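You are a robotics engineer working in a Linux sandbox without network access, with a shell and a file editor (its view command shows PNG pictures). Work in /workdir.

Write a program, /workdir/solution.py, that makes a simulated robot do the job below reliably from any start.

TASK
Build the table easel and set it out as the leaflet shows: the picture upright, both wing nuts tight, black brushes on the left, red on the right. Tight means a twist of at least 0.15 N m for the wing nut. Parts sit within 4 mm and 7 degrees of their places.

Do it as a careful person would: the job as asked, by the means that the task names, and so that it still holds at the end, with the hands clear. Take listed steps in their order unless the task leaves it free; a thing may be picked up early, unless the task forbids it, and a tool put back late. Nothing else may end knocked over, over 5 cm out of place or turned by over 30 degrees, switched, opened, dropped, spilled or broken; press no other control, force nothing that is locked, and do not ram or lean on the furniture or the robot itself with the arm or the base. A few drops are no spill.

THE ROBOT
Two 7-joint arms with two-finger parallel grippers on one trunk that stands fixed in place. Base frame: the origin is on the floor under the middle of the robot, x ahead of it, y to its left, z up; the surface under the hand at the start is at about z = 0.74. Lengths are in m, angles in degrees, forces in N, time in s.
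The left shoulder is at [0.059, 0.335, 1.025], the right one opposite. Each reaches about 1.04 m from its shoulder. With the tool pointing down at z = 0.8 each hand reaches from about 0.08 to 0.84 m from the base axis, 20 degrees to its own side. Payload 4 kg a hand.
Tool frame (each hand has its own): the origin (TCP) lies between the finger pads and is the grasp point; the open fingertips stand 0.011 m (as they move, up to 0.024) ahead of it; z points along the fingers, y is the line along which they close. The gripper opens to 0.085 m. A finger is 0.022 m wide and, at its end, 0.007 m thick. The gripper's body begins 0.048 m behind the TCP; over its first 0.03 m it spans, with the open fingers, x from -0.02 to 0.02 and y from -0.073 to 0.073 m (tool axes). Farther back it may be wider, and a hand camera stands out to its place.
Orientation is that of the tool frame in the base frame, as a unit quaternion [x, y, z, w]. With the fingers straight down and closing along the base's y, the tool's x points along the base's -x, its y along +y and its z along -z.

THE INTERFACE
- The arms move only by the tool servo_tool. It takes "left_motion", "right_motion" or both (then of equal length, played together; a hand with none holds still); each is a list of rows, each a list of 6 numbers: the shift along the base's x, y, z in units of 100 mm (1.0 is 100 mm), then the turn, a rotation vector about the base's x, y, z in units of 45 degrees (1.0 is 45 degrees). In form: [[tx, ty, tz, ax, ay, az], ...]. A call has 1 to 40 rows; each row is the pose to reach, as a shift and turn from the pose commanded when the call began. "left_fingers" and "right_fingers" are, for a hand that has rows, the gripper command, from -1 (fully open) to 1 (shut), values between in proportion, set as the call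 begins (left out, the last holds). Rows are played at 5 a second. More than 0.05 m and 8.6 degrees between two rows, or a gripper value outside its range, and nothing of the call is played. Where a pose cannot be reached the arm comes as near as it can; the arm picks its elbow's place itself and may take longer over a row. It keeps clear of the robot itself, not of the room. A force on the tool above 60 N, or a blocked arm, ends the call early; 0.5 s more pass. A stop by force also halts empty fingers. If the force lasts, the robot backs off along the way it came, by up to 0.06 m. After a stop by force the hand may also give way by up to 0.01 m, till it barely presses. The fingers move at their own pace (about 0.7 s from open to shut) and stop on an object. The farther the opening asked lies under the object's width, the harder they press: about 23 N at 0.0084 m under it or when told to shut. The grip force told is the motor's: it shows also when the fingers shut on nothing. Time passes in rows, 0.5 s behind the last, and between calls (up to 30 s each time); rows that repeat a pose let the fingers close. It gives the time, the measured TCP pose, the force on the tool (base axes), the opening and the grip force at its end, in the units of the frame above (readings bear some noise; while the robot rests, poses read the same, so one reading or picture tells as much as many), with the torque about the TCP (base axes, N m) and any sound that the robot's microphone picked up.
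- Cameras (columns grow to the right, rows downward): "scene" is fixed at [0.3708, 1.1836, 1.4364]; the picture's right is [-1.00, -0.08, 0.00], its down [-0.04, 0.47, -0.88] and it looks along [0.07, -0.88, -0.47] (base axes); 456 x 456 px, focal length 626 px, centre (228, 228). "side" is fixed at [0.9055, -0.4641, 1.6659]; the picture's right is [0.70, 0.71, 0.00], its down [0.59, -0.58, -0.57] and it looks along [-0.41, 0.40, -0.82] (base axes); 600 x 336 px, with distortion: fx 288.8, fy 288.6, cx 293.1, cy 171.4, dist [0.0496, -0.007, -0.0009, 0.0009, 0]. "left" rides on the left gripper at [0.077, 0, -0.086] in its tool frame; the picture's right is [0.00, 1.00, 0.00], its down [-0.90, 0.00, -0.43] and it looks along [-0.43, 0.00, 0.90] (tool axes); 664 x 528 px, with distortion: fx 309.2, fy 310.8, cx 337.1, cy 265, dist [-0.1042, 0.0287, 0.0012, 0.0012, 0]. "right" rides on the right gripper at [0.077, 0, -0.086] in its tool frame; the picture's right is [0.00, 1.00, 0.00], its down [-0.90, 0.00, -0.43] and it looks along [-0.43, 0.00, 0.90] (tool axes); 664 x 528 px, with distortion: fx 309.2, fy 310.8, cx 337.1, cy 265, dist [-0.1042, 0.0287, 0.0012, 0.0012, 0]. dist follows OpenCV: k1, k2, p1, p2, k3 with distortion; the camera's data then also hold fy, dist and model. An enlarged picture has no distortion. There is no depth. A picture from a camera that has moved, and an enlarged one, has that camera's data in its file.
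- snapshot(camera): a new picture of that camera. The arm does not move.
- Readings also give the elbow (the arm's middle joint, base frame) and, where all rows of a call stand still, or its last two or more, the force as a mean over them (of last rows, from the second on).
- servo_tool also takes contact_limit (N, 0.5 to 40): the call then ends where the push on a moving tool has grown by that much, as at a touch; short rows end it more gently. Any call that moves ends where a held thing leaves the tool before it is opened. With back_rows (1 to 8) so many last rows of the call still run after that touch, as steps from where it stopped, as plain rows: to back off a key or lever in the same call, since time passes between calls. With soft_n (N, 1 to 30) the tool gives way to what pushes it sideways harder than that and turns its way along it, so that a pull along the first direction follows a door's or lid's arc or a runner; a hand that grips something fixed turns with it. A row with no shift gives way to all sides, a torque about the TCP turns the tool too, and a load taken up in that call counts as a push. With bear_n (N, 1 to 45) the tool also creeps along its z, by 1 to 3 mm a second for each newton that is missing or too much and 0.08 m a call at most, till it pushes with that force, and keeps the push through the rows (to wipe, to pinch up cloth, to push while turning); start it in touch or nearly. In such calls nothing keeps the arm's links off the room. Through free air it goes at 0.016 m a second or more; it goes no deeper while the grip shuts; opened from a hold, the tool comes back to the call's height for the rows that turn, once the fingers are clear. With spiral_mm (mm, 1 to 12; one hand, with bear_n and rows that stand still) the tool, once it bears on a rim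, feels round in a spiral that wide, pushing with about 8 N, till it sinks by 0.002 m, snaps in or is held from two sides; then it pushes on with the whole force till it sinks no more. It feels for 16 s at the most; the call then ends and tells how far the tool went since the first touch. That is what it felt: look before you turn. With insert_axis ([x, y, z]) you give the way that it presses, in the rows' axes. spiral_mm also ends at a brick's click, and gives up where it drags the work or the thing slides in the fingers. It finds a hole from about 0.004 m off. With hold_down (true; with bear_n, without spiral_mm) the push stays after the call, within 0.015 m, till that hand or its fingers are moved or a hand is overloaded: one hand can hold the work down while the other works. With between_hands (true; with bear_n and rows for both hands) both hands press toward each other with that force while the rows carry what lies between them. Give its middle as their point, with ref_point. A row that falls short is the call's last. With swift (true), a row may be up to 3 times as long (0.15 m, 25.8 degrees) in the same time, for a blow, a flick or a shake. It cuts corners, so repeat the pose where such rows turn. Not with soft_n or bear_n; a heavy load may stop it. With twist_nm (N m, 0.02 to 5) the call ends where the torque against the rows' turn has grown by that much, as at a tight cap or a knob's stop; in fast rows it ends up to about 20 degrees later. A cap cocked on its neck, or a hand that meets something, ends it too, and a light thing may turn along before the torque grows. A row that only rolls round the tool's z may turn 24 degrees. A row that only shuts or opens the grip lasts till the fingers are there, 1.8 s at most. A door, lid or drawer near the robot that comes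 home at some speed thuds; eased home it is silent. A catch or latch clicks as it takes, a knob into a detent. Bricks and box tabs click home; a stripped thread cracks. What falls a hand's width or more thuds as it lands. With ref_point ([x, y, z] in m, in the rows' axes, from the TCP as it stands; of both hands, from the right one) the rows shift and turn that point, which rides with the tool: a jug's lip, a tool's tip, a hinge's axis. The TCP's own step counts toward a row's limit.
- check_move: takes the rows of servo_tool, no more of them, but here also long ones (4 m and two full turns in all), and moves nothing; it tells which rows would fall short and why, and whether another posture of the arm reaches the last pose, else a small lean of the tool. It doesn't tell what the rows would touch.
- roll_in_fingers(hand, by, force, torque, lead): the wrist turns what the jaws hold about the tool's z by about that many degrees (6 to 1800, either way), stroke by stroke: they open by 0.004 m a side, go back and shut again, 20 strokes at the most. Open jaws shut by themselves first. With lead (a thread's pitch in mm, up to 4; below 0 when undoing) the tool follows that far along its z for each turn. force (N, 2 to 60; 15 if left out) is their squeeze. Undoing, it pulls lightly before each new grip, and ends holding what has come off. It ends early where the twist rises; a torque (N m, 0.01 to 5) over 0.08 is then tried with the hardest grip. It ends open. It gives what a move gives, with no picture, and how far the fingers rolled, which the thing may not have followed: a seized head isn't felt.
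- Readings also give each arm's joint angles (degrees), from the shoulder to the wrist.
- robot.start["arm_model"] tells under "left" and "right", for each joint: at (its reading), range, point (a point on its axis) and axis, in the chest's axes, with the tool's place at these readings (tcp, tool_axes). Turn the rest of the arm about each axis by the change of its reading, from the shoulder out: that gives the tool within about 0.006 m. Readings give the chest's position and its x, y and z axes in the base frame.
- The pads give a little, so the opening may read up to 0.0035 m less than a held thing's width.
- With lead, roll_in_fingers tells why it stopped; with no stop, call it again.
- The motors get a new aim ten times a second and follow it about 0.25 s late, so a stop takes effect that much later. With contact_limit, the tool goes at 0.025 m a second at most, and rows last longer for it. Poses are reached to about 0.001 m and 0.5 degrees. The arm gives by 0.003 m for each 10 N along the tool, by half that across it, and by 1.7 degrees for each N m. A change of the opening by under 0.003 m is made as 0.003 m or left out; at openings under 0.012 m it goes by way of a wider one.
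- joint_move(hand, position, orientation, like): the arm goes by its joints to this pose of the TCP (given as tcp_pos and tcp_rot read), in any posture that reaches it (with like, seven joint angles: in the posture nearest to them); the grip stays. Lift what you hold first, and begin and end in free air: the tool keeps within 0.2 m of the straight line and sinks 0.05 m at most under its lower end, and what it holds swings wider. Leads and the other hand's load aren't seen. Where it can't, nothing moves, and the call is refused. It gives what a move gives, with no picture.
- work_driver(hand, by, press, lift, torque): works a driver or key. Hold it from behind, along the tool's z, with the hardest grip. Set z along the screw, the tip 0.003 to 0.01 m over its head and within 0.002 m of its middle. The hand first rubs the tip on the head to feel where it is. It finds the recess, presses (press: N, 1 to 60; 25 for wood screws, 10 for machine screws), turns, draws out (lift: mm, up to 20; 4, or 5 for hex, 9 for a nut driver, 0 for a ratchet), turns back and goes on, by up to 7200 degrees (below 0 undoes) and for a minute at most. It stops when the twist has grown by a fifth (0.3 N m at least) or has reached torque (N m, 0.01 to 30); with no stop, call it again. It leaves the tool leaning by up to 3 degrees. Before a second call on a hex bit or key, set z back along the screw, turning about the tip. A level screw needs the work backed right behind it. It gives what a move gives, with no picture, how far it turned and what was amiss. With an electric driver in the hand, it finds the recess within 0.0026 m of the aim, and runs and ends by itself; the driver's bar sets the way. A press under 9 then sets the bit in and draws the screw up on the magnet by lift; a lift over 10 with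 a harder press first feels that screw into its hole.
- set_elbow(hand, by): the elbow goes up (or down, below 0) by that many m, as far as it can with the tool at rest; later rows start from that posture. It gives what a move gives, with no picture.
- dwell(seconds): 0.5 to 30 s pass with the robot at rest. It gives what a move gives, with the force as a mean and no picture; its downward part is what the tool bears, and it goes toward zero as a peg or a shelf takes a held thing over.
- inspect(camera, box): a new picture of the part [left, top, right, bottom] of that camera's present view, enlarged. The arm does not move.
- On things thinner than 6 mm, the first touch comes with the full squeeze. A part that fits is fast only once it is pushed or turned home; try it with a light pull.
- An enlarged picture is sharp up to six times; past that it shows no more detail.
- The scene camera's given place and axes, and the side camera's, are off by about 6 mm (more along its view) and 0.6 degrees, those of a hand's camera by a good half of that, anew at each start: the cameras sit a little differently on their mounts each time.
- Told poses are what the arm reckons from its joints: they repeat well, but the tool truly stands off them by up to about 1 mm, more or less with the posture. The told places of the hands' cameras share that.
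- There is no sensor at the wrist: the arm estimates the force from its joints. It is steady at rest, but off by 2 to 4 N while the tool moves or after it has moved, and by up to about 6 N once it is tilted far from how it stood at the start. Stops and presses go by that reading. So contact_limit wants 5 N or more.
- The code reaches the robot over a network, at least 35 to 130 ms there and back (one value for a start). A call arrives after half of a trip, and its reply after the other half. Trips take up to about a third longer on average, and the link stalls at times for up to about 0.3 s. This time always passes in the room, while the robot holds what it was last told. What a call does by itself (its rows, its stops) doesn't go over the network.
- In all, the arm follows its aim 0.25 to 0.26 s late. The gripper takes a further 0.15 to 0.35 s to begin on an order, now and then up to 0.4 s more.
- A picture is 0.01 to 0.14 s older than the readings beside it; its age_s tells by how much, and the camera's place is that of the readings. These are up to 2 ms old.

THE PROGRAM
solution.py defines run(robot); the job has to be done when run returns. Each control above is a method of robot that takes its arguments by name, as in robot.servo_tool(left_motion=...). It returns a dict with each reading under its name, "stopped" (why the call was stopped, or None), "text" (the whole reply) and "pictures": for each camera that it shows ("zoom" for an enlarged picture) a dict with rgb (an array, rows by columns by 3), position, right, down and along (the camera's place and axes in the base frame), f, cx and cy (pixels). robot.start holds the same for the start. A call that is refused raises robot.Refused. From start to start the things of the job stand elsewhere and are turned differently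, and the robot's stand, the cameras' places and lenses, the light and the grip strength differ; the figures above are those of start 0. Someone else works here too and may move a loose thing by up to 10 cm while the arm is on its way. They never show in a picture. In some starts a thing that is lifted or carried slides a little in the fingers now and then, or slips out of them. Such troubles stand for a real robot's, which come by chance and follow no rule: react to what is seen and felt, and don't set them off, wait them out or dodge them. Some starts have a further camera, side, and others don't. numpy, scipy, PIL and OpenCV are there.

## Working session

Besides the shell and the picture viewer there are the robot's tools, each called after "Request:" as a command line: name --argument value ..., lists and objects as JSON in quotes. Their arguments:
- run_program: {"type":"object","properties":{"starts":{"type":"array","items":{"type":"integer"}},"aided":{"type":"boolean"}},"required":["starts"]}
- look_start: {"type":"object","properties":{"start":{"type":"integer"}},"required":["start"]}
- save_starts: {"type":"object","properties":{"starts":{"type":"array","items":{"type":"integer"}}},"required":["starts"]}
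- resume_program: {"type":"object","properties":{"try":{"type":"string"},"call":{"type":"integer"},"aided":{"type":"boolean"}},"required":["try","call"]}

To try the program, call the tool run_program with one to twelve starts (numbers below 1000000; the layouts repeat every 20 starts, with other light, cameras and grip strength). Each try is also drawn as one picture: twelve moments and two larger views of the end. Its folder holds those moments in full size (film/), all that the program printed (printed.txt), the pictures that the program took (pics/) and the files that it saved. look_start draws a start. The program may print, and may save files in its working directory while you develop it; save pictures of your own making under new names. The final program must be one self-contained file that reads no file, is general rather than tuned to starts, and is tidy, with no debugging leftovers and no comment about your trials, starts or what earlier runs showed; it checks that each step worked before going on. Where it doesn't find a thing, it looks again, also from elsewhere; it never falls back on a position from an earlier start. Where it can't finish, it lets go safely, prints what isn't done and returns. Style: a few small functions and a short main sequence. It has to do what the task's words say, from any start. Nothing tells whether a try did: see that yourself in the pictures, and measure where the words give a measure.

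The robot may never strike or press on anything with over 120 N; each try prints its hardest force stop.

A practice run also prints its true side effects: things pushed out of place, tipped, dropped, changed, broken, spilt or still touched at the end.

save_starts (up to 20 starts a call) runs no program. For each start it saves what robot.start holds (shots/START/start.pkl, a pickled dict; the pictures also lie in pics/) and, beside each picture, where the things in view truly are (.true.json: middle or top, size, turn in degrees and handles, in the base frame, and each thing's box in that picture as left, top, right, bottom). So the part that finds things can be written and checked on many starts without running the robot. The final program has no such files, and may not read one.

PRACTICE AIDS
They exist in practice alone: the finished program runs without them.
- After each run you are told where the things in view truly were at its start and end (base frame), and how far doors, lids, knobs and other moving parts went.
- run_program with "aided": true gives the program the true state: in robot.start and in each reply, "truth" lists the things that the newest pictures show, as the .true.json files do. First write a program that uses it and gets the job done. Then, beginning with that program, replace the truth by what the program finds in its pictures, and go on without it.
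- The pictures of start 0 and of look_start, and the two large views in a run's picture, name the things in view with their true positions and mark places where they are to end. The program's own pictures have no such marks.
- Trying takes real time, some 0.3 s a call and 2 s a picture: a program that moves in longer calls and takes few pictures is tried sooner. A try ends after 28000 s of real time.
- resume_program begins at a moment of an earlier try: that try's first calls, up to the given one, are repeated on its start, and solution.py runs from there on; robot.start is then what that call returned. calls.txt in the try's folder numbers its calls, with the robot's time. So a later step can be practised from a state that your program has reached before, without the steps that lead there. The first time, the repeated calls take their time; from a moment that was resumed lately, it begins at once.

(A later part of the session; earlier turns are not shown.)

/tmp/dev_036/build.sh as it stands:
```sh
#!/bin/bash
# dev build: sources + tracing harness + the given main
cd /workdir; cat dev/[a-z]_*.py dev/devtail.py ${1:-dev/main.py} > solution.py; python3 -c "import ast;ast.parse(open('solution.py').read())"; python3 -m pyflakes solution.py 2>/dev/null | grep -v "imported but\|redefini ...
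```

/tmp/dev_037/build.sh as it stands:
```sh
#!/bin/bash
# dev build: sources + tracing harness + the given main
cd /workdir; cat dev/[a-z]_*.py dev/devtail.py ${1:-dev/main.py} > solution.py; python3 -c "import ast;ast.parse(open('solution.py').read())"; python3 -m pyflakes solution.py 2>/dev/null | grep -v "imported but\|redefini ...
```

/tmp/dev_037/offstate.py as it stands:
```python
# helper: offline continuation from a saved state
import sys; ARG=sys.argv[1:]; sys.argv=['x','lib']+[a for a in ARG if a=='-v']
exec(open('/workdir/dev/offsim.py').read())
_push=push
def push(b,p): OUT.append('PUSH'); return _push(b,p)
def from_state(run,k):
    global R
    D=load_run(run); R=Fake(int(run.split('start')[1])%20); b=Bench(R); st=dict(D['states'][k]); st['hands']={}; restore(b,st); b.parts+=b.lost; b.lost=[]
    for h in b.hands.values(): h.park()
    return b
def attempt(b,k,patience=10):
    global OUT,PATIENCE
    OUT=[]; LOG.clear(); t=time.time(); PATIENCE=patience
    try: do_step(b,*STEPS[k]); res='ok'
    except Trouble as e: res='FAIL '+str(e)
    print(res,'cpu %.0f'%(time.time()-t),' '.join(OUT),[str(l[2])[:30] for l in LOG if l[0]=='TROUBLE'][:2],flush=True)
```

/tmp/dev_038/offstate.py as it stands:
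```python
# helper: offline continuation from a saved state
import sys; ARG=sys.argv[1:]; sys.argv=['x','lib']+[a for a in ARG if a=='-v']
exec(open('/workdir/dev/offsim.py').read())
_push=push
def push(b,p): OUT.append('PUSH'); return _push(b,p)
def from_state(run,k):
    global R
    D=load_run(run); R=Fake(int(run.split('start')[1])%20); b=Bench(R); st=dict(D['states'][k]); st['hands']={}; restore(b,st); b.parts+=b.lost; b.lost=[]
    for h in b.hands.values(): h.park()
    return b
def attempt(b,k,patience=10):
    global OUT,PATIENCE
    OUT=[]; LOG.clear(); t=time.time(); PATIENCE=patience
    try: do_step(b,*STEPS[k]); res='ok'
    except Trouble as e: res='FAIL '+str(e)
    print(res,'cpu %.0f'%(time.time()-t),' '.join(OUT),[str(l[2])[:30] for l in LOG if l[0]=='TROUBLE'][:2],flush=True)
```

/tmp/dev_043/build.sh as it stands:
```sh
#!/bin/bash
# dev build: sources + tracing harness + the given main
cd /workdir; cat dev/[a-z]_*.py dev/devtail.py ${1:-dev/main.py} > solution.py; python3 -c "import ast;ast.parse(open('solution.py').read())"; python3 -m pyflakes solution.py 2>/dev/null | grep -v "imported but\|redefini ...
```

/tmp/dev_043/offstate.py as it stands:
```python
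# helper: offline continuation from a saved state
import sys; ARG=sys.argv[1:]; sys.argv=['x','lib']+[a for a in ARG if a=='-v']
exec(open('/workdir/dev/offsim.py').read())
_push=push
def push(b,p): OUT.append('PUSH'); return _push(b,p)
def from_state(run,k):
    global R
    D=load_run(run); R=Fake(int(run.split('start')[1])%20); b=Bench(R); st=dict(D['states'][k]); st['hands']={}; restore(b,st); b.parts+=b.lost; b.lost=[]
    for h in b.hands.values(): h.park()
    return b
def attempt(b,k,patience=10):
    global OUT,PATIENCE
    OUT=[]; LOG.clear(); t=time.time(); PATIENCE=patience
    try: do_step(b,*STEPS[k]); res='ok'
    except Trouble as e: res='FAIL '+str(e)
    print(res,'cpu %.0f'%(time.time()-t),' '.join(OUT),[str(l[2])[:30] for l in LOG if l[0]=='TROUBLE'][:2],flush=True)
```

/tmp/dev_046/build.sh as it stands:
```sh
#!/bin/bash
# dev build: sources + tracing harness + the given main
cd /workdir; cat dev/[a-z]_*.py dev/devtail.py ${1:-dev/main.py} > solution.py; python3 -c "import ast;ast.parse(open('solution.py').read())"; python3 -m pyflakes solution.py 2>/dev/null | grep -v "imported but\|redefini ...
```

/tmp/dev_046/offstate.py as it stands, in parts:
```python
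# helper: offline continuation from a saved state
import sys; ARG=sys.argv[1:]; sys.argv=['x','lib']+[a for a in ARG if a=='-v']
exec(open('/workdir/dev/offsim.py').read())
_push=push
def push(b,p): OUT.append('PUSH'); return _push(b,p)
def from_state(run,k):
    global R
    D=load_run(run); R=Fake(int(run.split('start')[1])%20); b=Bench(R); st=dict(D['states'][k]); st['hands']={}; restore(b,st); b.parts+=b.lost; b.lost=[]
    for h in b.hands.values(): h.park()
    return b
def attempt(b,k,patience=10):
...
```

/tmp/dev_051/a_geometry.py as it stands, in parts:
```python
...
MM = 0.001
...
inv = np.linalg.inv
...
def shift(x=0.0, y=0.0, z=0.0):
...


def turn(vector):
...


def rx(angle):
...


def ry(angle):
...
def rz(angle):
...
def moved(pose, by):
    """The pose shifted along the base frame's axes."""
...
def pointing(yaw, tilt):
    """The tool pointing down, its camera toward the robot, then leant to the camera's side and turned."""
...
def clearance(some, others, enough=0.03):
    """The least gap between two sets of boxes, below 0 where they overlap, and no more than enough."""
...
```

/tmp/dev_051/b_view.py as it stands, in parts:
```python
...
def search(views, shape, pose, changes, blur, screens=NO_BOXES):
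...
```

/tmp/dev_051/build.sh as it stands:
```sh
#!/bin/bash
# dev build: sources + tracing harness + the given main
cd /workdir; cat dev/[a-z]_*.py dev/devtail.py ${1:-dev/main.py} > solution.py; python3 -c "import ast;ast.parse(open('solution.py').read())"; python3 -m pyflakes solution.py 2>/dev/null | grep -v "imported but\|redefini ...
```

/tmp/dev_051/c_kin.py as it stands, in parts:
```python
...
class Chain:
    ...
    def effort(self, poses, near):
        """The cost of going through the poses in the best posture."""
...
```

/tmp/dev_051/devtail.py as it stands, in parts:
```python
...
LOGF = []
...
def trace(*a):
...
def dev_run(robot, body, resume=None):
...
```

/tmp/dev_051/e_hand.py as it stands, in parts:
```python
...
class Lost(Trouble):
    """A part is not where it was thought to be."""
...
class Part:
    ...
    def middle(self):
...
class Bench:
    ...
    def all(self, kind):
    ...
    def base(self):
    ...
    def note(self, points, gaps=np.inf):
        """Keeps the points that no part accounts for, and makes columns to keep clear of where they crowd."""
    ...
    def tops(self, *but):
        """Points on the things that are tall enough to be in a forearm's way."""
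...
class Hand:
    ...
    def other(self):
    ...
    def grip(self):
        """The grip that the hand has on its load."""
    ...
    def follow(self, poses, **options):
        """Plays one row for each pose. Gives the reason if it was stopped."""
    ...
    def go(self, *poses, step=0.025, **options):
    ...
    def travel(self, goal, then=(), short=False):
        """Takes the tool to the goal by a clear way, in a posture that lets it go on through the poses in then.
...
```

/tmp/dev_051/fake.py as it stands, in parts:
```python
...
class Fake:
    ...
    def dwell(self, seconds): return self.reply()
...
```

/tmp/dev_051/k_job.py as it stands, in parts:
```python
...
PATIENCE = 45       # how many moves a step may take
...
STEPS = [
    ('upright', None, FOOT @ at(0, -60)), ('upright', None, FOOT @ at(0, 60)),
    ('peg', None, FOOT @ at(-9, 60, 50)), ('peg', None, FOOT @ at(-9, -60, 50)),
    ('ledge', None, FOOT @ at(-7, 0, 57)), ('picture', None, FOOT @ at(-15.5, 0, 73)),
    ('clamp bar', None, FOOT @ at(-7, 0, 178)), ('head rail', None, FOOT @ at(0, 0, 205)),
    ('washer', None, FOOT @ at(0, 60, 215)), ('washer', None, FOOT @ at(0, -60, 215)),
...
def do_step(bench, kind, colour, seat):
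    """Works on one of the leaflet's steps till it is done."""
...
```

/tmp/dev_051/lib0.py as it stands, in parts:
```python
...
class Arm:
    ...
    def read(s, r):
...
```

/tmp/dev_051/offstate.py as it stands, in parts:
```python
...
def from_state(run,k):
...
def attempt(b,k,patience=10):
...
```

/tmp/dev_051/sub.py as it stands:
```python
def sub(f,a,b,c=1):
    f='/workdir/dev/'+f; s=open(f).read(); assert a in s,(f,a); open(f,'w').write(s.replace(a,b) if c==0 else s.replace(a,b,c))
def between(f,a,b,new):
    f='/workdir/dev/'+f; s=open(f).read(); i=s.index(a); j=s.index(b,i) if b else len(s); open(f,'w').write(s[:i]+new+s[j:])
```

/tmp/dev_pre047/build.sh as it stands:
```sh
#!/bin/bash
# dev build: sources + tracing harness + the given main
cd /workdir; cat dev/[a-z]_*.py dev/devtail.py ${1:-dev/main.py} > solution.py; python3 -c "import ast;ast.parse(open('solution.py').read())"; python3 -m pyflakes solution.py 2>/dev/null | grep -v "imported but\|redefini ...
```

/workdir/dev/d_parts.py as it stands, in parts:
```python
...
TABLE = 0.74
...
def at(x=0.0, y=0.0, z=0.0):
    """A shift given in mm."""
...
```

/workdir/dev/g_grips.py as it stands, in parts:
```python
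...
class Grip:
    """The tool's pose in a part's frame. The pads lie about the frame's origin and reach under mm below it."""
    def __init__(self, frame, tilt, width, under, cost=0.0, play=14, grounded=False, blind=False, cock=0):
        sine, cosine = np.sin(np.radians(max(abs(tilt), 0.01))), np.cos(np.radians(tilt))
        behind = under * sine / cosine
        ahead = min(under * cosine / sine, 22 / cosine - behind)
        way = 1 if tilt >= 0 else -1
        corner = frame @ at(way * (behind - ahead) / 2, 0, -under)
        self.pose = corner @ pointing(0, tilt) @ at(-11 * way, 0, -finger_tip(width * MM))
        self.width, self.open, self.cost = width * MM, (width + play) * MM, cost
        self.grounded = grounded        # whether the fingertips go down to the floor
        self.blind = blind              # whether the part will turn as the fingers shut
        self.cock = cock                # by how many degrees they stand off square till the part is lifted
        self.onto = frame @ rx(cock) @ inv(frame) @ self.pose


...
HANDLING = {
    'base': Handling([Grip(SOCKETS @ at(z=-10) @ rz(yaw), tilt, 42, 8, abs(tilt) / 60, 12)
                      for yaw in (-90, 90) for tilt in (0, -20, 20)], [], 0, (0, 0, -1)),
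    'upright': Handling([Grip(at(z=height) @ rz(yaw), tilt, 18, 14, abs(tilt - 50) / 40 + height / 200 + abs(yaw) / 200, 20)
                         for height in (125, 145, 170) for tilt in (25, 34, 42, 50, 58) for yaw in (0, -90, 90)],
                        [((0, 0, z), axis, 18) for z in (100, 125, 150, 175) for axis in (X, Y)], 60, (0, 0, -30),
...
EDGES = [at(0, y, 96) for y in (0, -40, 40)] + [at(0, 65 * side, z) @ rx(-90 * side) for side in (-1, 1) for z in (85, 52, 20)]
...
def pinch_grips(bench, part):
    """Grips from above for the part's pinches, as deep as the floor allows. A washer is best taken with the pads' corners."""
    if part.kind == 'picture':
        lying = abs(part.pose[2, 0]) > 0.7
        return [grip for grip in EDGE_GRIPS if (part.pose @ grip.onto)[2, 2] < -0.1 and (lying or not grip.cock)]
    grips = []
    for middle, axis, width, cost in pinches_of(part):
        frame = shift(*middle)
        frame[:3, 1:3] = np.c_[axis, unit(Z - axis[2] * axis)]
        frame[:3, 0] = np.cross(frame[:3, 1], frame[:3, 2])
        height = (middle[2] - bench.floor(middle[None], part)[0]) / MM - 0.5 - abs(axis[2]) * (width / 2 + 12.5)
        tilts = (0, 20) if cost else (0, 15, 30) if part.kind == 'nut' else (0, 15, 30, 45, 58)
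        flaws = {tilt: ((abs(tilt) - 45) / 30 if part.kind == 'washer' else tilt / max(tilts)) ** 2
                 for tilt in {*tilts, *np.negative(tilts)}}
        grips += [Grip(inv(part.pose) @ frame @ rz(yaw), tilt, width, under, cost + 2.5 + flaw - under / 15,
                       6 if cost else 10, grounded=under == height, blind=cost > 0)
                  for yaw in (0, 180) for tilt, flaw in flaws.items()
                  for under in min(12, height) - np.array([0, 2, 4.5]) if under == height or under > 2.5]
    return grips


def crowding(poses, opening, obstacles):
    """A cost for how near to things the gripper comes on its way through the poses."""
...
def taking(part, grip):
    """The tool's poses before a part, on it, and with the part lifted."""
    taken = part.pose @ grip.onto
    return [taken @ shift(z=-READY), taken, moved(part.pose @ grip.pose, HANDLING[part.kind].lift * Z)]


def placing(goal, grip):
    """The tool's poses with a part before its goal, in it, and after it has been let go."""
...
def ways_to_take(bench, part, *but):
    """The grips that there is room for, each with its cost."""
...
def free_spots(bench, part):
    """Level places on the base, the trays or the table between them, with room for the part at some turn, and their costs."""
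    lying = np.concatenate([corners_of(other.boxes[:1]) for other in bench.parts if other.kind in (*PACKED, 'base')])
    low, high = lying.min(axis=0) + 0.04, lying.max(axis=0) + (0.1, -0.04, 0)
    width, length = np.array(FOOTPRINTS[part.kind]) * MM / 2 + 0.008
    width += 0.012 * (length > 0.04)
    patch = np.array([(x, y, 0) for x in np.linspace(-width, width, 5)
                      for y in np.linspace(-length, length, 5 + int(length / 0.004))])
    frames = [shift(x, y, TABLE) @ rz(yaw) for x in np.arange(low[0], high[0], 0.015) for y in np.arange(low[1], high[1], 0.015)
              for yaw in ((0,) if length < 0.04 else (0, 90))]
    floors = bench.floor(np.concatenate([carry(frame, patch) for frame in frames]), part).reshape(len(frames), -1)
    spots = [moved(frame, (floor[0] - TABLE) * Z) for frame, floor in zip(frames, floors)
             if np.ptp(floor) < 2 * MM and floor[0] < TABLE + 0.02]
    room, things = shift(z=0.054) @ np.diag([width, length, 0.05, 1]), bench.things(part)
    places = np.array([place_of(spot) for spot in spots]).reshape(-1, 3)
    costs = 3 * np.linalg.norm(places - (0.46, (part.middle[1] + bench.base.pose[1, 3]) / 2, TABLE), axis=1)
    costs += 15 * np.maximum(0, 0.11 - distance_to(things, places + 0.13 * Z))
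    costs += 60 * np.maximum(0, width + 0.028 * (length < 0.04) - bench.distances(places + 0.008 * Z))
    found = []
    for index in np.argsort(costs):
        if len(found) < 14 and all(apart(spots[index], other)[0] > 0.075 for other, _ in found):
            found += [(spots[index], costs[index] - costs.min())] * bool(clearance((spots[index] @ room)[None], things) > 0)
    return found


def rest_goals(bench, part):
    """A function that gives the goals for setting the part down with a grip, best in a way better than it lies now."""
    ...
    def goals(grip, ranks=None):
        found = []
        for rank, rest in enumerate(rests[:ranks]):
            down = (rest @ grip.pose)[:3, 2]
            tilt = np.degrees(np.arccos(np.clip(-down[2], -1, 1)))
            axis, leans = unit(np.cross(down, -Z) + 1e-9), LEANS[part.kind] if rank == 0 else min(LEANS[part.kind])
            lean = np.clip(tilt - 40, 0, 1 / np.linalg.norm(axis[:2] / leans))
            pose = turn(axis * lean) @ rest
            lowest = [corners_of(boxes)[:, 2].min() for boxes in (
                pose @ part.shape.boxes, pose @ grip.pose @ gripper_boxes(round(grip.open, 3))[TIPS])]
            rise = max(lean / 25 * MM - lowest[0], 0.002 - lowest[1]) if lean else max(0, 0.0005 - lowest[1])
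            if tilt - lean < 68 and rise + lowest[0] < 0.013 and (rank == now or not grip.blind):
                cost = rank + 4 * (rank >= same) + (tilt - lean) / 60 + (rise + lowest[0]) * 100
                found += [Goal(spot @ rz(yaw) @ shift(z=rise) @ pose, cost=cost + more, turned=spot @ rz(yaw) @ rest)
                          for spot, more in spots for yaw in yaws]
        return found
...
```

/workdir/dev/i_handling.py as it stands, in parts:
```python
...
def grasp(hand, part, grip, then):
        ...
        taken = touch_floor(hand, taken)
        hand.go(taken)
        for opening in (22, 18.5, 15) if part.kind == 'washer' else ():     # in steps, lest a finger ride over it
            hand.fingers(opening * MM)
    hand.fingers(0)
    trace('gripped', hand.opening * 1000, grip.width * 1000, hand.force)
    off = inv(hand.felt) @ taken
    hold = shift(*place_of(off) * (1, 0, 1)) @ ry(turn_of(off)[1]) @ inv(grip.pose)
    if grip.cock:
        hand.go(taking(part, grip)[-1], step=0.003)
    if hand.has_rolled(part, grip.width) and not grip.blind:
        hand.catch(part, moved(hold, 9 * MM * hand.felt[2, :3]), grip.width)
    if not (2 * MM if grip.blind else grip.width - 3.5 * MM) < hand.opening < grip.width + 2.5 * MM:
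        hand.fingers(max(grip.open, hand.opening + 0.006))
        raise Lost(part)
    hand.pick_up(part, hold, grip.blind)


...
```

```bash
cd /workdir; cat > /tmp/pt.py <<'E'
import sys; A=sys.argv[1:]; sys.argv=['x','lib']
exec(open('/workdir/dev/offstate.py').read())
b=from_state('038_start121',363)
p=b.all('picture')[0]; p.pose=p.lay=at(533.7,350.8,781.9)@turn([-3.6,90.5,2.8]); b.note(b.strays)
print(fmt(b.all('wood tray')[0].pose),fmt(b.base.pose),len(b.clutter))
things=b.things(p); h=b.hands['left']
for e,edge in enumerate(EDGES):
  for tilt in (-60,-45,-25,0,25,45,60):
    row=[]
    for yaw in (-90,90):
      for cock in (-38,-26,-14,14,26,38):
        g=Grip(edge@rz(yaw),tilt*np.sign(yaw),12,9,0,12+abs(cock)/3,cock=cock); P=taking(p,g)
        if P[1][2,2]>-.1: continue
        c=crowding(P[:2],g.open,things); 
        row.append('%4.1f/%4.1f'%(c,h.chain.effort(P,h.joints) if np.isfinite(c) else np.nan))
    if any('nan' not in r for r in row): print(e,tilt,np.round(P[1][:2,2],1),' '.join(row))
E
python3 /tmp/pt.py 2>&1 | tail -60 | cut -c1-220; sed -n 1,200p dev/c_kin.py | grep -n "def \|^[A-Z]"
```

```text
<481.2 363.0 740.0|0.0 0.0 4.1> <502.7 51.1 739.9|0.0 0.2 7.5> 548
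0 -45 [-0.5 -0.7]  inf/ nan  inf/ nan  inf/ nan  0.9/ inf  inf/ nan  inf/ nan
0 -25 [-0.7 -0.5]  inf/ nan  inf/ nan  0.9/ inf  0.9/ inf  inf/ nan  inf/ nan
0 0 [-0.8 -0.1]  inf/ nan  0.6/ inf  0.3/ inf  0.3/ inf  0.6/ inf  inf/ nan
0 25 [-0.7  0.4]  inf/ nan  inf/ nan  0.4/ inf  0.4/ inf  inf/ nan  inf/ nan
0 45 [-0.6  0.7]  inf/ nan  inf/ nan  0.5/ inf  0.5/ inf  inf/ nan  inf/ nan
1 -45 [-0.5 -0.7]  inf/ nan  inf/ nan  0.9/ inf  0.9/ inf  inf/ nan  inf/ nan
1 -25 [-0.7 -0.5]  inf/ nan  0.9/ inf  0.4/ inf  0.4/ inf  0.9/ inf  inf/ nan
1 0 [-0.8 -0.1]  inf/ nan  inf/ nan  0.5/ inf  0.5/ inf  inf/ nan  inf/ nan
1 25 [-0.7  0.4]  inf/ nan  inf/ nan  0.5/ inf  0.5/ inf  inf/ nan  inf/ nan
2 -45 [-0.5 -0.7]  inf/ nan  inf/ nan  inf/ nan  1.0/ inf  inf/ nan  inf/ nan
2 -25 [-0.7 -0.5]  inf/ nan  inf/ nan  0.9/ inf  0.9/ inf  inf/ nan  inf/ nan
2 0 [-0.8 -0.1]  inf/ nan  inf/ nan  0.9/ inf  0.9/ inf  inf/ nan  inf/ nan
2 25 [-0.7  0.4]  inf/ nan  inf/ nan  0.4/ inf  0.4/ inf  inf/ nan  inf/ nan
2 45 [-0.6  0.7]  inf/ nan  inf/ nan  0.5/ inf  0.5/ inf  inf/ nan  inf/ nan
6 0 [ 0.1 -0.8]  inf/ nan  inf/ nan  0.8/ 8.0  0.8/ 7.7  inf/ nan  inf/ nan
4:WRIST = 0.3095      # how far the wrist lies behind the TCP
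5:JOINT_STIFFNESS = np.array([900, 600, 600, 600, 500, 500, 500])     # N m a radian
6:BEARABLE = 12.0     # the most strain that a way is planned with
7:EASY_RANGE = np.array([(-125, -60, -135, 2, -175, -10, -175), (125, 126, 135, 145, 175, 117, 175)])
13:    def __init__(self, start, side):
33:    def forward(self, postures):
42:    def solve(self, goal, postures, rounds=14):
57:    def give(self, posture, force):
63:    def limbs(self, postures):
69:    def strain(self, postures):
80:    def track(self, postures, poses, limit=BEARABLE):
92:    def may_reach(self, poses):
97:    def postures_for(self, poses, near):
107:    def effort(self, poses, near):
```

```bash
cd /workdir; sed -n 60,112p dev/c_kin.py; cat > /tmp/pt.py <<'E'
import sys; A=sys.argv[1:]; sys.argv=['x','lib']
exec(open('/workdir/dev/offstate.py').read())
b=from_state('038_start121',363)
p=b.all('picture')[0]; p.pose=p.lay=at(533.7,350.8,781.9)@turn([-3.6,90.5,2.8]); b.note(b.strays)
h=b.hands['left']; h.chain.avoid=h.other.chain.column; h.chain.tops=b.tops(p)
for az in range(0,360,30):
    print(az,[' '.join('%4.1f'%min(h.chain.effort([shift(.55,.36,z)@rz(az)@pointing(0,90-el)@rz(r)],h.joints) for r in (90,-90)) for el in (0,14,26,38,50)) for z in (.785,.83)], np.round((rz(az)@pointing(0,60))[:2,2],1))
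E
python3 /tmp/pt.py 2>&1 | tail -12 | cut -c1-220
```

```text
        levers = np.cross(axes, place_of(pose) - places)
        return (levers @ force / JOINT_STIFFNESS) @ levers

    def limbs(self, postures):
        """Points along the arm from the shoulder to the gripper; the sixth is the elbow."""
        places = self.forward(postures)[1][:, [1, 3, 5, 6]]
        steps = [np.linspace(places[:, k], places[:, k + 1], count, endpoint=False) for k, count in enumerate((5, 4, 2))]
        return np.concatenate(steps + [places[None, :, 3]]).transpose(1, 0, 2)

    def strain(self, postures):
        """A cost for postures: joints near their ends, an elbow low or swung inward, the other arm or things near."""
        room = np.minimum(postures - self.low, self.high - postures)
        limbs = self.limbs(postures)
        inward = (self.points[0, 1] - limbs[:, 5, 1]) * np.sign(self.points[0, 1])
        gap, over = (np.linalg.norm(some[:, :, None] - others, axis=3).min(axis=(1, 2), initial=1)
                     for some, others in ((limbs, self.avoid), (limbs[:, 5:10], self.tops)))
        excess = np.c_[2 - room / 12, (6 - room) / 1.2, (1.3 - limbs[:, 5, 2]) / 0.14, (inward - 0.1) / 0.12,
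                       (0.19 - gap) / 0.04, (0.135 - gap) / 0.003, (0.12 - over) / 0.014, (13 - np.abs(postures[:, 1])) / 6]
        return (np.maximum(0, excess) ** 2).sum(axis=1)

    def track(self, postures, poses, limit=BEARABLE):
        """Where postures end up as the tool is servoed through the poses, and the most strain on the way."""
        postures = np.array(postures, float, ndmin=2)
        worst = np.zeros(len(postures))
        for pose in poses:
            going = np.isfinite(worst)
            if going.any():
                postures[going], reached = self.solve(pose, postures[going])
                strain = np.maximum(worst[going], self.strain(postures[going]))
                worst[going] = np.where(reached & (strain < limit), strain, np.inf)
        return postures, worst

    def may_reach(self, poses):
        """A quick test: is the wrist neither too near to the shoulder nor too far from it?"""
        distances = np.linalg.norm(np.array([carry(pose, -WRIST * Z) for pose in poses]) - self.points[1], axis=1)
        return 0.25 < distances.min() and distances.max() < 0.735

    def postures_for(self, poses, near):
        """Unlike postures at the first pose from which the tool can go through the others, each with its cost."""
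        first = wrap(self.solve(poses[0], np.vstack([near, self.seeds]), rounds=22)[0])
        costs = self.track(first, path_through(poses, 0.1, 20))[1] + np.abs(first - near) @ (3, 3, 2, 2, 1, 1, 1) / 500
        found = []
        while np.isfinite(costs.min()) and len(found) < 3:
            found.append((costs.min(), first[costs.argmin()]))
            costs[np.abs(first - found[-1][1]).max(axis=1) < 50] = np.inf
        return found

    def effort(self, poses, near):
        """The cost of going through the poses in the best posture."""
        found = self.may_reach(poses) and self.postures_for(poses, near)
        return found[0][0] if found else np.inf
0 ['11.9  inf  inf 12.2  2.5', '12.6  inf  inf  inf  2.3'] [0.9 0. ]
30 [' 6.7  4.7  3.5  2.6  1.6', ' 6.0  4.2  3.5  2.5  1.4'] [0.8 0.4]
60 [' 4.7  2.6  1.8  1.4  1.1', ' 3.7  2.0  1.4  1.2  1.0'] [0.4 0.8]
90 [' 6.3  7.6  inf  inf 12.8', ' 6.1 11.8  inf  inf  2.9'] [0.  0.9]
120 [' inf  inf  inf 12.6  6.1', ' inf  inf  inf  8.7  1.5'] [-0.4  0.8]
150 [' inf  inf  inf  inf  2.3', ' inf  inf  inf  inf  2.3'] [-0.8  0.4]
180 [' inf  inf  inf  inf  3.8', ' inf  inf  inf  inf  4.3'] [-0.9  0. ]
210 [' inf  inf  inf  inf  2.6', ' inf  inf  inf  inf  2.8'] [-0.8 -0.4]
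240 [' inf  inf  5.7  2.5  1.6', ' inf  inf  5.3  2.2  1.4'] [-0.4 -0.7]
270 [' 5.2  3.0  2.0  1.4  1.1', ' 4.1  2.3  1.6  1.2  1.0'] [-0.  -0.9]
300 [' 3.3  2.0  1.4  1.2  1.1', ' 2.4  1.5  1.2  1.0  1.0'] [ 0.4 -0.8]
330 [' 4.0  2.7  2.3  1.8  1.4', ' 3.1  2.5  2.3  1.7  1.3'] [ 0.7 -0.4]
```

```bash
cd /workdir; python3 - <<'E'
exec(open('dev/sub.py').read())
sub('g_grips.py',"if tilt - lean < 68 and rise","if tilt - lean < (92 if part.kind == 'picture' else 68) and rise")
sub('k_job.py',"""        if part.kind == 'picture':
            raise Missing""","""        if part.kind == 'picture' and not 0.02 < part.middle[2] - TABLE < 0.05:
            raise Missing""")
E
cat > /tmp/pt.py <<'E'
import sys; A=sys.argv[1:]; sys.argv=['x','lib']
exec(open('/workdir/dev/offstate.py').read())
for P in (at(533.7,350.8,781.9)@turn([-3.6,90.5,2.8]),at(533.7,335.8,778.9)@rz(4)@ry(90), at(533.7,370.8,778.9)@rz(-8)@ry(90), at(530,350,771)@rz(4)@ry(-100)):
    b=from_state('038_start121',363)
    p=b.all('picture')[0]; p.pose=p.lay=P; b.note(b.strays); print('clear',clearance(p.boxes,b.things(p))*1000)
    attempt(b,5,5)
    for l in LOG:
        if l[0] in('plan','TROUBLE') and l[2]!=np.inf: print('   ',*[fmt(v) for v in l])
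E
timeout 550 python3 /tmp/pt.py 2>&1 | tail -40 | cut -c1-220; for r in 043_start142 043_start143 043_start144 043_start145 043_start146 043_start147 043_start148 043_start149; do n=$(grep "checkpoint done ledge" runs/$r/log.txt | head -1 | sed 's/^\[\([0-9]*\).*/\1/'); echo $r $n $(sed -n ${n}p runs/$r/calls.txt); done
```

```text
clear -19.738150321277583
FAIL the picture is not where it was cpu 14 PUSH PUSH PUSH ['the picture is not where it wa', 'the picture is not where it wa']
    TROUBLE picture the picture is not where it was
    TROUBLE picture the picture is not where it was
    TROUBLE picture the picture is not where it was
clear -34.70869989762459
FAIL the picture is not where it was cpu 14 PUSH PUSH PUSH ['the picture is not where it wa', 'the picture is not where it wa']
    TROUBLE picture the picture is not where it was
    TROUBLE picture the picture is not where it was
    TROUBLE picture the picture is not where it was
clear -15.203793841150102
FAIL the picture is not where it was cpu 15 PUSH PUSH PUSH ['the picture is not where it wa', 'the picture is not where it wa']
    TROUBLE picture the picture is not where it was
    TROUBLE picture the picture is not where it was
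    TROUBLE picture the picture is not where it was
clear -7.19179862596752
FAIL the picture is not where it was cpu 9 PUSH PUSH PUSH ['the picture is not where it wa', 'the picture is not where it wa']
    TROUBLE picture the picture is not where it was
    TROUBLE picture the picture is not where it was
    TROUBLE picture the picture is not where it was
043_start142 381 381 621.8 s snapshot
043_start143 366 366 642.0 s snapshot
043_start144 350 350 588.8 s snapshot
043_start145 352 352 584.5 s snapshot
043_start146 385 385 630.2 s inspect
043_start147 342 342 551.2 s snapshot
043_start148 422 422 658.6 s snapshot
043_start149 368 368 599.3 s snapshot
```

```bash
cd /workdir; sed -i 's/b.note(b.strays);/b.note(b.strays,b.gaps);/' /tmp/pt.py; timeout 550 python3 /tmp/pt.py 2>&1 | tail -40 | cut -c1-220
```

```text
clear 2.0217709024334014
FAIL the picture is not where it was cpu 44 PUSH PUSH PUSH ['the picture is not where it wa', 'the picture is not where it wa']
    plan push 12.9 left 0.043 <592.4 265.7 799.0|117.8 -109.7 26.1> <531.6 380.7 781.9|-3.6 90.5 2.8>
    TROUBLE picture the picture is not where it was
    plan push 12.2 left 0.043 <590.2 295.7 799.0|117.8 -109.7 26.1> <529.1 402.3 781.9|-10.7 90.1 9.8>
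    TROUBLE picture the picture is not where it was
    plan push 11.8 left 0.043 <559.2 504.8 796.4|-140.9 112.0 0.0> <533.1 381.0 781.9|-3.6 90.5 2.8>
    TROUBLE picture the picture is not where it was
clear 0.36339857449458823
FAIL the picture is not where it was cpu 46 PUSH PUSH PUSH ['the picture is not where it wa', 'the picture is not where it wa']
    plan push 12.9 left 0.042 <592.1 252.7 799.1|117.7 -109.7 26.1> <527.8 371.5 778.9|-14.9 89.1 14.9>
    TROUBLE picture the picture is not where it was
    plan push 12.3 left 0.043 <605.7 306.3 799.0|132.6 -94.6 29.4> <517.4 408.3 778.9|-7.9 89.8 7.9>
    TROUBLE picture the picture is not where it was
    plan push 11.6 left 0.042 <553.0 509.0 796.5|-137.9 115.7 0.0> <526.2 371.1 778.9|-14.9 89.1 14.9>
    TROUBLE picture the picture is not where it was
clear 0.36170619272866966
FAIL the picture is not where it was cpu 46 PUSH PUSH PUSH ['the picture is not where it wa', 'the picture is not where it wa']
    plan push 13.3 left 0.043 <573.6 277.3 799.0|104.7 -120.4 23.2> <535.3 406.9 778.9|-5.5 89.9 5.5>
    TROUBLE picture the picture is not where it was
    plan push 12 left 0.043 <576.1 505.6 796.4|-134.8 119.3 0.0> <539.0 377.2 778.9|-5.5 89.9 5.5>
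    TROUBLE picture the picture is not where it was
    plan push 12 left 0.042 <601.7 297.2 799.1|120.8 -106.9 26.8> <535.4 398.6 778.9|-12.6 89.4 12.6>
    TROUBLE picture the picture is not where it was
clear -7.19179862596752
FAIL the picture is not where it was cpu 9 PUSH PUSH PUSH ['the picture is not where it wa', 'the picture is not where it wa']
    TROUBLE picture the picture is not where it was
    TROUBLE picture the picture is not where it was
    TROUBLE picture the picture is not where it was
```

```bash
cd /workdir; cat > /tmp/pt2.py <<'E'
import sys; A=sys.argv[1:]; sys.argv=['x','lib']
exec(open('/workdir/dev/offstate.py').read())
b=from_state('038_start121',363)
p=b.all('picture')[0]; p.pose=p.lay=at(533.7,350.8,781.9)@turn([-3.6,90.5,2.8]); b.note(b.strays,b.gaps)
print([(fmt(s),round(c,1)) for s,c in free_spots(b,p)])
h=b.hands['left']; G=rest_goals(b,p)
for c,g in ways_to_take(b,p):
    e=h.chain.effort(taking(p,g),h.joints)
    if np.isfinite(e):
        print(round(c,1),round(e,1),g.cock,fmt(g.pose),[(fmt(q.pose),round(crowding(placing(q,g),g.width+.008,b.things(p)),1),round(h.chain.effort(placing(q,g),h.joints),1)) for q in G(g)][:12])
E
python3 /tmp/pt2.py 2>&1 | cut -c1-1200
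```

```text
[('<693.5 176.0 740.0|0.0 0.0 90.0>', np.float64(0.0))]
```

```bash
cd /workdir; python3 - <<'E'
exec(open('dev/sub.py').read())
sub('g_grips.py',"""        self.cock = cock                # by how many degrees they stand off square till the part is lifted
        self.onto = frame @ rx(cock) @ inv(frame) @ self.pose
""","""        self.onto = frame @ rx(cock) @ inv(frame) @ self.pose       # the pose as they shut, cocked by that many degrees
        self.rise = 0.14 * np.sin(np.radians(abs(cock)))            # how far they rise till the part lies square in them
""")
sub('g_grips.py',"(lying or not grip.cock)]","(lying or not grip.rise)]")
sub('g_grips.py',"moved(part.pose @ grip.pose, HANDLING[part.kind].lift * Z)]","moved(taken, (grip.rise + HANDLING[part.kind].lift) * Z)]")
sub('i_handling.py',"""    if grip.cock:
        hand.go(taking(part, grip)[-1], step=0.003)
""","""    if grip.rise:
        hand.go(moved(hand.pose, grip.rise * Z), step=0.004)
""")
sub('g_grips.py',"""    width += 0.012 * (length > 0.04)
""","""    width = 0.024 if part.kind == 'picture' else width + 0.012 * (length > 0.04)
""")
E
python3 /tmp/pt2.py 2>&1 | cut -c1-700
```

```text
[('<348.5 146.0 740.0|0.0 0.0 0.0>', np.float64(0.0)), ('<468.5 341.0 746.0|0.0 0.0 0.0>', np.float64(0.0)), ('<348.5 71.0 740.0|0.0 0.0 0.0>', np.float64(0.1)), ('<663.5 206.0 740.0|0.0 0.0 0.0>', np.float64(0.2)), ('<663.5 281.0 740.0|0.0 0.0 0.0>', np.float64(0.3)), ('<363.5 -4.0 740.0|0.0 0.0 0.0>', np.float64(0.3)), ('<693.5 131.0 740.0|0.0 0.0 90.0>', np.float64(0.4)), ('<663.5 356.0 740.0|0.0 0.0 0.0>', np.float64(0.4)), ('<738.5 221.0 740.0|0.0 0.0 90.0>', np.float64(0.5)), ('<648.5 431.0 740.0|0.0 0.0 0.0>', np.float64(0.5)), ('<693.5 56.0 740.0|0.0 0.0 0.0>', np.float64(0.6)), ('<693.5 -34.0 740.0|0.0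 0.0 0.0>', np.float64(0.8)), ('<393.5 -229.0 746.0|0.0 0.0 0.0>', np.float64(0.9)
Traceback (most recent call last):
  File "/tmp/pt2.py", line 10, in <module>
    print(round(c,1),round(e,1),g.cock,fmt(g.pose),[(fmt(q.pose),round(crowding(placing(q,g),g.width+.008,b.things(p)),1),round(h.chain.effort(placing(q,g),h.joints),1)) for q in G(g)][:12])
                                ^^^^^^
AttributeError: 'Grip' object has no attribute 'cock'
```

```bash
cd /workdir; timeout 550 python3 /tmp/pt.py 2>&1 | tail -40 | cut -c1-220
```

```text
clear 2.0217709024334014
ok cpu 8 pic l12.8 pic l1.4 []
    plan picture 12.8 10 left <0.0 80.3 85.0|69.3 -69.3 69.3> <348.5 146.0 740.0|0.0 0.0 0.0>
    plan picture 1.39 2 left <0.0 10.0 109.3|-127.3 127.3 0.0> <-0.1 0.0 0.9|0.0 -9.0 0.0>
clear 0.36339857449458823
FAIL the picture is not where it was cpu 22 PUSH pic l10.5 pic l1.0 ['the picture is not where it wa']
    plan push 11.2 left 0.042 <592.1 252.7 799.1|117.7 -109.7 26.1> <527.8 371.5 778.9|-14.9 89.1 14.9>
    TROUBLE picture the picture is not where it was
    plan picture 10.5 3 left <-0.0 82.7 27.8|87.3 -87.3 55.6> <468.5 341.0 746.0|0.0 0.0 0.0>
    plan picture 1.03 3 left <0.0 4.4 111.3|119.3 -119.3 15.7> <-0.1 0.0 0.9|0.0 -9.0 0.0>
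clear 0.36170619272866966
ok cpu 7 pic l13.6 pic l1.2 []
    plan picture 13.6 3 left <0.0 80.3 85.0|69.3 -69.3 69.3> <468.5 341.0 746.0|0.0 0.0 0.0>
    plan picture 1.18 3 left <0.0 4.4 111.3|119.3 -119.3 15.7> <-0.1 0.0 0.9|0.0 -9.0 0.0>
clear -7.19179862596752
FAIL the picture is not where it was cpu 8 PUSH PUSH PUSH ['the picture is not where it wa', 'the picture is not where it wa']
    TROUBLE picture the picture is not where it was
    TROUBLE picture the picture is not where it was
    TROUBLE picture the picture is not where it was
```

```bash
cd /workdir; cp dev/main_t.py /tmp/main_t_washer.py; cat > dev/main_t.py <<'E'
CASES={621.8:('043_start142',381,[(-8,-60,25),(10,-15,15)]), 642.0:('043_start143',366,[(14,-10,5),(-10,-30,10)]), 588.8:('043_start144',350,[(-14,-15,10),(5,-80,40)]),
       584.5:('043_start145',352,[(0,-90,50),(16,10,20)]), 630.2:('043_start146',385,[(20,-30,30),(-20,0,20)]), 551.2:('043_start147',342,[(-25,-40,40),(0,-40,0)]),
       658.6:('043_start148',422,[(8,20,40),(0,-60,80)]), 599.3:('043_start149',368,[(-6,-20,70),(12,-50,0)])}
def body(bench):
    global put_in, PATIENCE
    real=put_in; drops=list(CASE[2]); slot=bench.all('picture')[0].pose; PATIENCE=16
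    def dropping(hand,seat,turned):
        if not drops: return real(hand,seat,turned)
        d=np.array(drops.pop(0))*MM; part=hand.load
        hand.travel(moved(slot,.047*Z)@inv(hand.hold)); end=moved(hand.pose,d)
        hand.go(moved(hand.pose,d*.5),step=.02); part.pose=end@hand.hold; hand.load=None
        hand.follow([moved(hand.pose,d*k) for k in (.17,.33,.5,.5)],**{hand.side+'_fingers':.3}); hand.read(hand.robot.dwell(seconds=1.5)); hand.pose=hand.felt
        trace('DROPPED',d*1000); raise Lost(part)
    put_in=dropping
    try:
        do_step(bench,*STEPS[5]); print('picture done')
    except Trouble as trouble:
        print('Stopped:', trouble); trace('STOPPED', trouble)
    for l in LOGF:
        if re.search(r'\] (DROPPED|plan|TROUBLE|gripped|held|SLID|=== checkpoint (set|done)|dragged)',l): print(l[:130])
def run(robot):
    global CASE
    CASE=CASES[min(CASES,key=lambda t:abs(t-robot.start['time']))]
    dev_run(robot, body, CASE[:2])
E
bash dev/build.sh dev/main_t.py
```

```text
(no output)
```

Request:
resume_program --try "043_start143" --call 366

```text
start 143: the program ran to its end; ended at 784 s after 62 calls; force stops 0; side effects: none; picture: runs/052_start143/film.png
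truly, at the start (base frame, m): easel base middle [0.477, -0.024, 0.77], turned -89.0 degrees; easel upright middle [0.556, 0.352, 0.859], turned -88.0 degrees; ledge peg middle [0.373, -0.301, 0.761], turned -85.0 degrees; steel washer middle [0.378, -0.401, 0.756], turned -85.0 degrees; blue water pot middle [0.646, -0.299, 0.761], turned 161.0 degrees; easel upright middle [0.56, 0.232, 0.859], turned -88.0 degrees; ledge peg middle [0.378, -0.351, 0.761], turned -85.0 degrees; steel washer middle [0.383, -0.451, 0.756], turned -85.0 degrees; blue water pot middle [0.279, -0.163, 0.761], turned -103.0 degrees; easel ledge middle [0.45, 0.289, 0.757], turned -88.0 degrees; painted landscape block middle [0.505, 0.291, 0.798], turned -88.0 degrees; easel clamp bar middle [0.385, 0.287, 0.758], turned -88.0 degrees; easel head rail middle [0.322, 0.285, 0.758], turned -88.0 degrees; four well china palette middle [0.437, -0.371, 0.754], turned -85.0 degrees; black mop paintbrush middle [0.547, -0.286, 0.83], turned -85.0 degrees; black mop paintbrush middle [0.556, -0.385, 0.83], turned -85.0 degrees
truly, at the end (base frame, m): easel base middle [0.479, -0.022, 0.77], turned -90.0 degrees; easel upright middle [0.554, 0.038, 0.875], turned -90.0 degrees; ledge peg middle [0.537, -0.082, 0.816], turned -87.0 degrees; steel washer middle [0.378, -0.401, 0.756], turned -85.0 degrees; blue water pot middle [0.646, -0.299, 0.761], turned 161.0 degrees; easel upright middle [0.554, -0.082, 0.875], turned -90.0 degrees; ledge peg middle [0.537, 0.038, 0.815], turned -80.0 degrees; steel washer middle [0.383, -0.451, 0.756], turned -85.0 degrees; blue water pot middle [0.279, -0.163, 0.761], turned -103.0 degrees; easel ledge middle [0.538, -0.022, 0.834], turned -90.0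 degrees; painted landscape block middle [0.515, 0.284, 0.818], turned -88.0 degrees; easel clamp bar middle [0.385, 0.287, 0.758], turned -88.0 degrees; easel head rail middle [0.322, 0.285, 0.758], turned -88.0 degrees; four well china palette middle [0.437, -0.371, 0.754], turned -85.0 degrees; black mop paintbrush middle [0.547, -0.286, 0.83], turned -85.0 degrees; black mop paintbrush middle [0.556, -0.385, 0.83], turned -85.0 degrees
Stopped: the picture lies where no hand can take it
[366 642s] plan picture 0.555 3 left <0.0 -10.0 109.3|127.3 127.3 -0.0> <-0.1 0.0 0.9|0.0 -9.0 0.0>
[373 655s] gripped 12 12 [ 1.4 -1.6  1.3]
[375 657s] held picture <-0.3 -0.0 -0.3|-0.0 -0.3 -0.1> 0.981
[379 664s] DROPPED [ 14. -10.   5.]
[379 664s] TROUBLE picture the picture is not where it was
[428 784s] plan picture inf 0
[428 784s] plan picture inf 0
[428 784s] plan picture inf 0
[428 784s] plan picture inf 0
[428 784s] plan picture inf 0
[428 784s] plan picture inf 0
[428 784s] TROUBLE picture the picture lies where no hand can take it
[428 784s] plan picture inf 0
[428 784s] plan picture inf 0
[428 784s] plan picture inf 0
[428 784s] plan picture inf 0
[428 784s] plan picture inf 0
[428 784s] plan picture inf 0
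[428 784s] TROUBLE picture the picture lies where no hand can take it
[428 784s] plan picture inf 0
[428 784s] plan picture inf 0
[428 784s] plan picture inf 0
[428 784s] plan picture inf 0
[428 784s] plan picture inf 0
[428 784s] plan picture inf 0
[428 784s] TROUBLE picture the picture lies where no hand can take it
[428 784s] real 134 cpu 58.3
```

Request:
resume_program --try "043_start144" --call 350

```text
start 144: the program ran to its end; ended at 913 s after 174 calls; force stops 0; side effects: none; picture: runs/053_start144/film.png
truly, at the start (base frame, m): easel base middle [0.505, -0.09, 0.77], turned -90.0 degrees; easel upright middle [0.601, 0.254, 0.859], turned -92.0 degrees; ledge peg middle [0.43, -0.335, 0.761], turned -89.0 degrees; steel washer middle [0.428, -0.435, 0.756], turned -89.0 degrees; blue water pot middle [0.676, -0.208, 0.761], turned -85.0 degrees; easel upright middle [0.597, 0.134, 0.859], turned -92.0 degrees; ledge peg middle [0.431, -0.385, 0.761], turned -89.0 degrees; steel washer middle [0.429, -0.485, 0.756], turned -89.0 degrees; blue water pot middle [0.352, -0.19, 0.761], turned -117.0 degrees; easel ledge middle [0.491, 0.197, 0.757], turned -92.0 degrees; painted landscape block middle [0.546, 0.195, 0.798], turned -92.0 degrees; easel clamp bar middle [0.426, 0.199, 0.758], turned -92.0 degrees; easel head rail middle [0.363, 0.2, 0.758], turned -92.0 degrees; four well china palette middle [0.489, -0.409, 0.754], turned -89.0 degrees; black mop paintbrush middle [0.604, -0.332, 0.83], turned -89.0 degrees; black mop paintbrush middle [0.606, -0.432, 0.83], turned -89.0 degrees
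truly, at the end (base frame, m): easel base middle [0.505, -0.09, 0.77], turned -90.0 degrees; easel upright middle [0.58, -0.15, 0.875], turned -90.0 degrees; ledge peg middle [0.563, -0.15, 0.815], turned -89.0 degrees; steel washer middle [0.428, -0.435, 0.756], turned -89.0 degrees; blue water pot middle [0.676, -0.208, 0.761], turned -85.0 degrees; easel upright middle [0.58, -0.03, 0.875], turned -90.0 degrees; ledge peg middle [0.563, -0.03, 0.816], turned -92.0 degrees; steel washer middle [0.429, -0.485, 0.756], turned -89.0 degrees; blue water pot middle [0.352, -0.19, 0.761], turned -117.0 degrees; easel ledge middle [0.565, -0.09, 0.834], turned -90.0 degrees; painted landscape block middle [0.568, -0.09, 0.891], turned -90.0 degrees; easel clamp bar middle [0.425, 0.198, 0.758], turned -90.0 degrees; easel head rail middle [0.363, 0.201, 0.758], turned -92.0 degrees; four well china palette middle [0.489, -0.409, 0.754], turned -89.0 degrees; black mop paintbrush middle [0.604, -0.332, 0.83], turned -89.0 degrees; black mop paintbrush middle [0.606, -0.432, 0.83], turned -89.0 degrees
picture done
[350 589s] plan picture 0.655 6 left <0.0 4.4 111.3|119.3 -119.3 15.7> <-0.1 0.0 0.9|0.0 -9.0 0.0>
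[358 601s] gripped 12 12 [0.7 1.  0.6]
[360 603s] held picture <0.1 -0.0 0.2|-0.0 0.2 0.2> 0.927
[364 610s] DROPPED [-14. -15.  10.]
[364 610s] TROUBLE picture the picture is not where it was
[428 729s] plan picture 1.17 12 left <0.0 4.4 111.3|119.3 -119.3 15.7> <-0.1 0.0 0.9|0.0 -9.0 0.0>
[434 747s] gripped 12 12 [0.4 1.4 1.1]
[436 749s] held picture <0.2 -0.0 0.3|-0.1 0.3 0.2> 1
[440 756s] DROPPED [  5. -80.  40.]
[440 756s] TROUBLE picture the picture is not where it was
[465 799s] plan picture inf 0
[465 799s] plan picture inf 0
[465 799s] plan picture inf 0
[465 799s] plan picture inf 0
[465 799s] plan picture inf 0
[465 799s] plan picture 9.98 6 left <-0.0 -47.8 113.7|-113.4 113.4 25.1> <377.5 -6.7 740.0|0.0 0.0 0.0>
[475 832s] gripped 21.6 12 [ 0.1 -1.1  2.5]
[478 839s] held picture <3.6 -0.2 8.2|0.6 -0.0 -0.0> 0.736
[478 839s] SLID
[481 843s] held picture <-1.3 0.2 -3.7|0.4 1.8 0.1> 0.967
[485 851s] === checkpoint set down picture
[485 851s] plan picture 1.12 6 left <0.0 4.4 111.3|119.3 -119.3 15.7> <-0.1 0.0 0.9|0.0 -9.0 0.0>
[491 861s] gripped 12 12 [0.4 0.7 0.3]
[493 863s] held picture <-0.1 -0.1 0.2|-0.1 0.1 0.3> 0.976
[495 866s] held picture <-0.1 -0.1 0.3|-0.1 0.0 0.3> 1
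[501 871s] held picture <-0.2 -0.1 0.2|-0.1 0.1 0.3> 0.976
[509 882s] held picture <-0.1 -0.1 0.1|-0.1 0.1 0.4> 1
[524 912s] === checkpoint done picture
[524 912s] real 298 cpu 76.3
```

```bash
cd /workdir; ls runs | tail -3; sed -n 1,200p runs/052_start143/log.txt | grep -v greening | cut -c1-150 | sed -n 8,75p
```

```text
051_start175
052_start143
053_start144
[379 664s] === checkpoint trouble
[382 668s]   group picture 1 inf <-0.8 -0.0 0.0|-0.0 -0.0 0.1> 0.593
[385 671s] tray <-0.9 0.5 0.0|0.0 0.0 -0.1> 0.755
[393 686s]   rectangle <522.0 278.0 740.0|0.0 0.0 0.0> 0.546
[393 686s]   rectangle <592.0 472.0 740.0|0.0 0.0 90.0> 0.256
[393 686s]   rectangle <592.0 384.0 740.0|0.0 0.0 90.0> 0.256
[393 686s]   rectangle <528.0 384.0 740.0|0.0 0.0 90.0> 0.24
[393 686s]   rectangle <478.0 472.0 740.0|0.0 0.0 90.0> 0.217
[398 698s] recognise picture <535.3 292.9 871.3|179.6 2.6 0.7> [0.76 0.63] [1. 1.] 0.225
[398 698s] recognise picture <535.3 292.9 871.8|179.6 2.5 0.5> [0.76 0.66] [1. 1.] 0.485
[398 698s] recognise picture <535.3 292.9 870.9|179.6 2.6 0.9> [0.76 0.61] [1. 1.] 0.0808
[398 698s] recognise picture <534.8 304.8 860.1|-2.8 178.1 -22.9> [0.81 0.5 ] [1. 1.] -6.26
[408 724s] recognise picture <577.0 432.1 748.4|-70.2 -70.1 -68.6> [0.44 0.36] [1. 1.] 0.0811
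[408 724s] recognise picture <578.1 434.8 732.7|-65.0 -64.9 -71.9> [0.43 0.32] [1. 1.] -13.3
[408 724s] recognise picture <577.1 539.3 743.5|73.6 -73.5 66.3> [0.4 0.3] [1. 1.] -13.4
[408 724s] recognise picture <578.2 434.9 732.9|-65.3 -65.3 -71.8> [0.43 0.3 ] [1. 1.] -13.1
[418 746s] recognise picture <559.1 419.2 751.9|18.5 -18.4 88.6> [0.35 0.6 ] [1. 1.] 6.03
[418 746s] recognise picture <564.9 419.2 752.2|17.8 -19.0 88.9> [0.41 0.5 ] [1. 1.] 6.28
[418 746s] recognise picture <559.4 419.1 750.5|18.2 -18.2 88.7> [0.38 0.56] [1. 1.] 5.4
[418 746s] recognise picture <566.1 419.1 750.6|18.2 -18.2 88.7> [0.35 0.55] [1. 1.] 5.42
[423 766s] recognise picture <505.9 424.9 755.3|66.7 -66.9 71.0> [0.57 0.59] [1. 1.] -20.1
[423 766s] recognise picture <506.2 424.9 755.3|66.9 -67.1 70.8> [0.57 0.6 ] [1. 1.] -20.4
[423 766s] recognise picture <506.0 424.9 755.3|66.7 -66.9 71.0> [0.59 0.57] [1. 1.] -20.1
[423 766s] recognise picture <505.6 424.8 755.3|66.4 -66.4 71.2> [0.5  0.59] [1. 1.] -19.7
[428 784s] recognise picture <479.1 434.2 733.2|-69.2 -69.2 -69.3> [0.52 0.5 ] [1. 1.] -12.8
[428 784s] recognise picture <479.1 434.2 733.2|-69.4 -69.2 -69.2> [0.52 0.51] [1. 1.] -13
[428 784s] recognise picture <479.1 434.2 733.2|-69.2 -69.1 -69.3> [0.52 0.49] [1. 1.] -12.9
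[428 784s] recognise picture <479.2 434.3 733.1|-68.7 -69.0 -69.8> [0.52 0.46] [1. 1.] -13.2
[428 784s] plan picture inf 0
[428 784s] plan picture inf 0
[428 784s] plan picture inf 0
[428 784s] plan picture inf 0
[428 784s] plan picture inf 0
```

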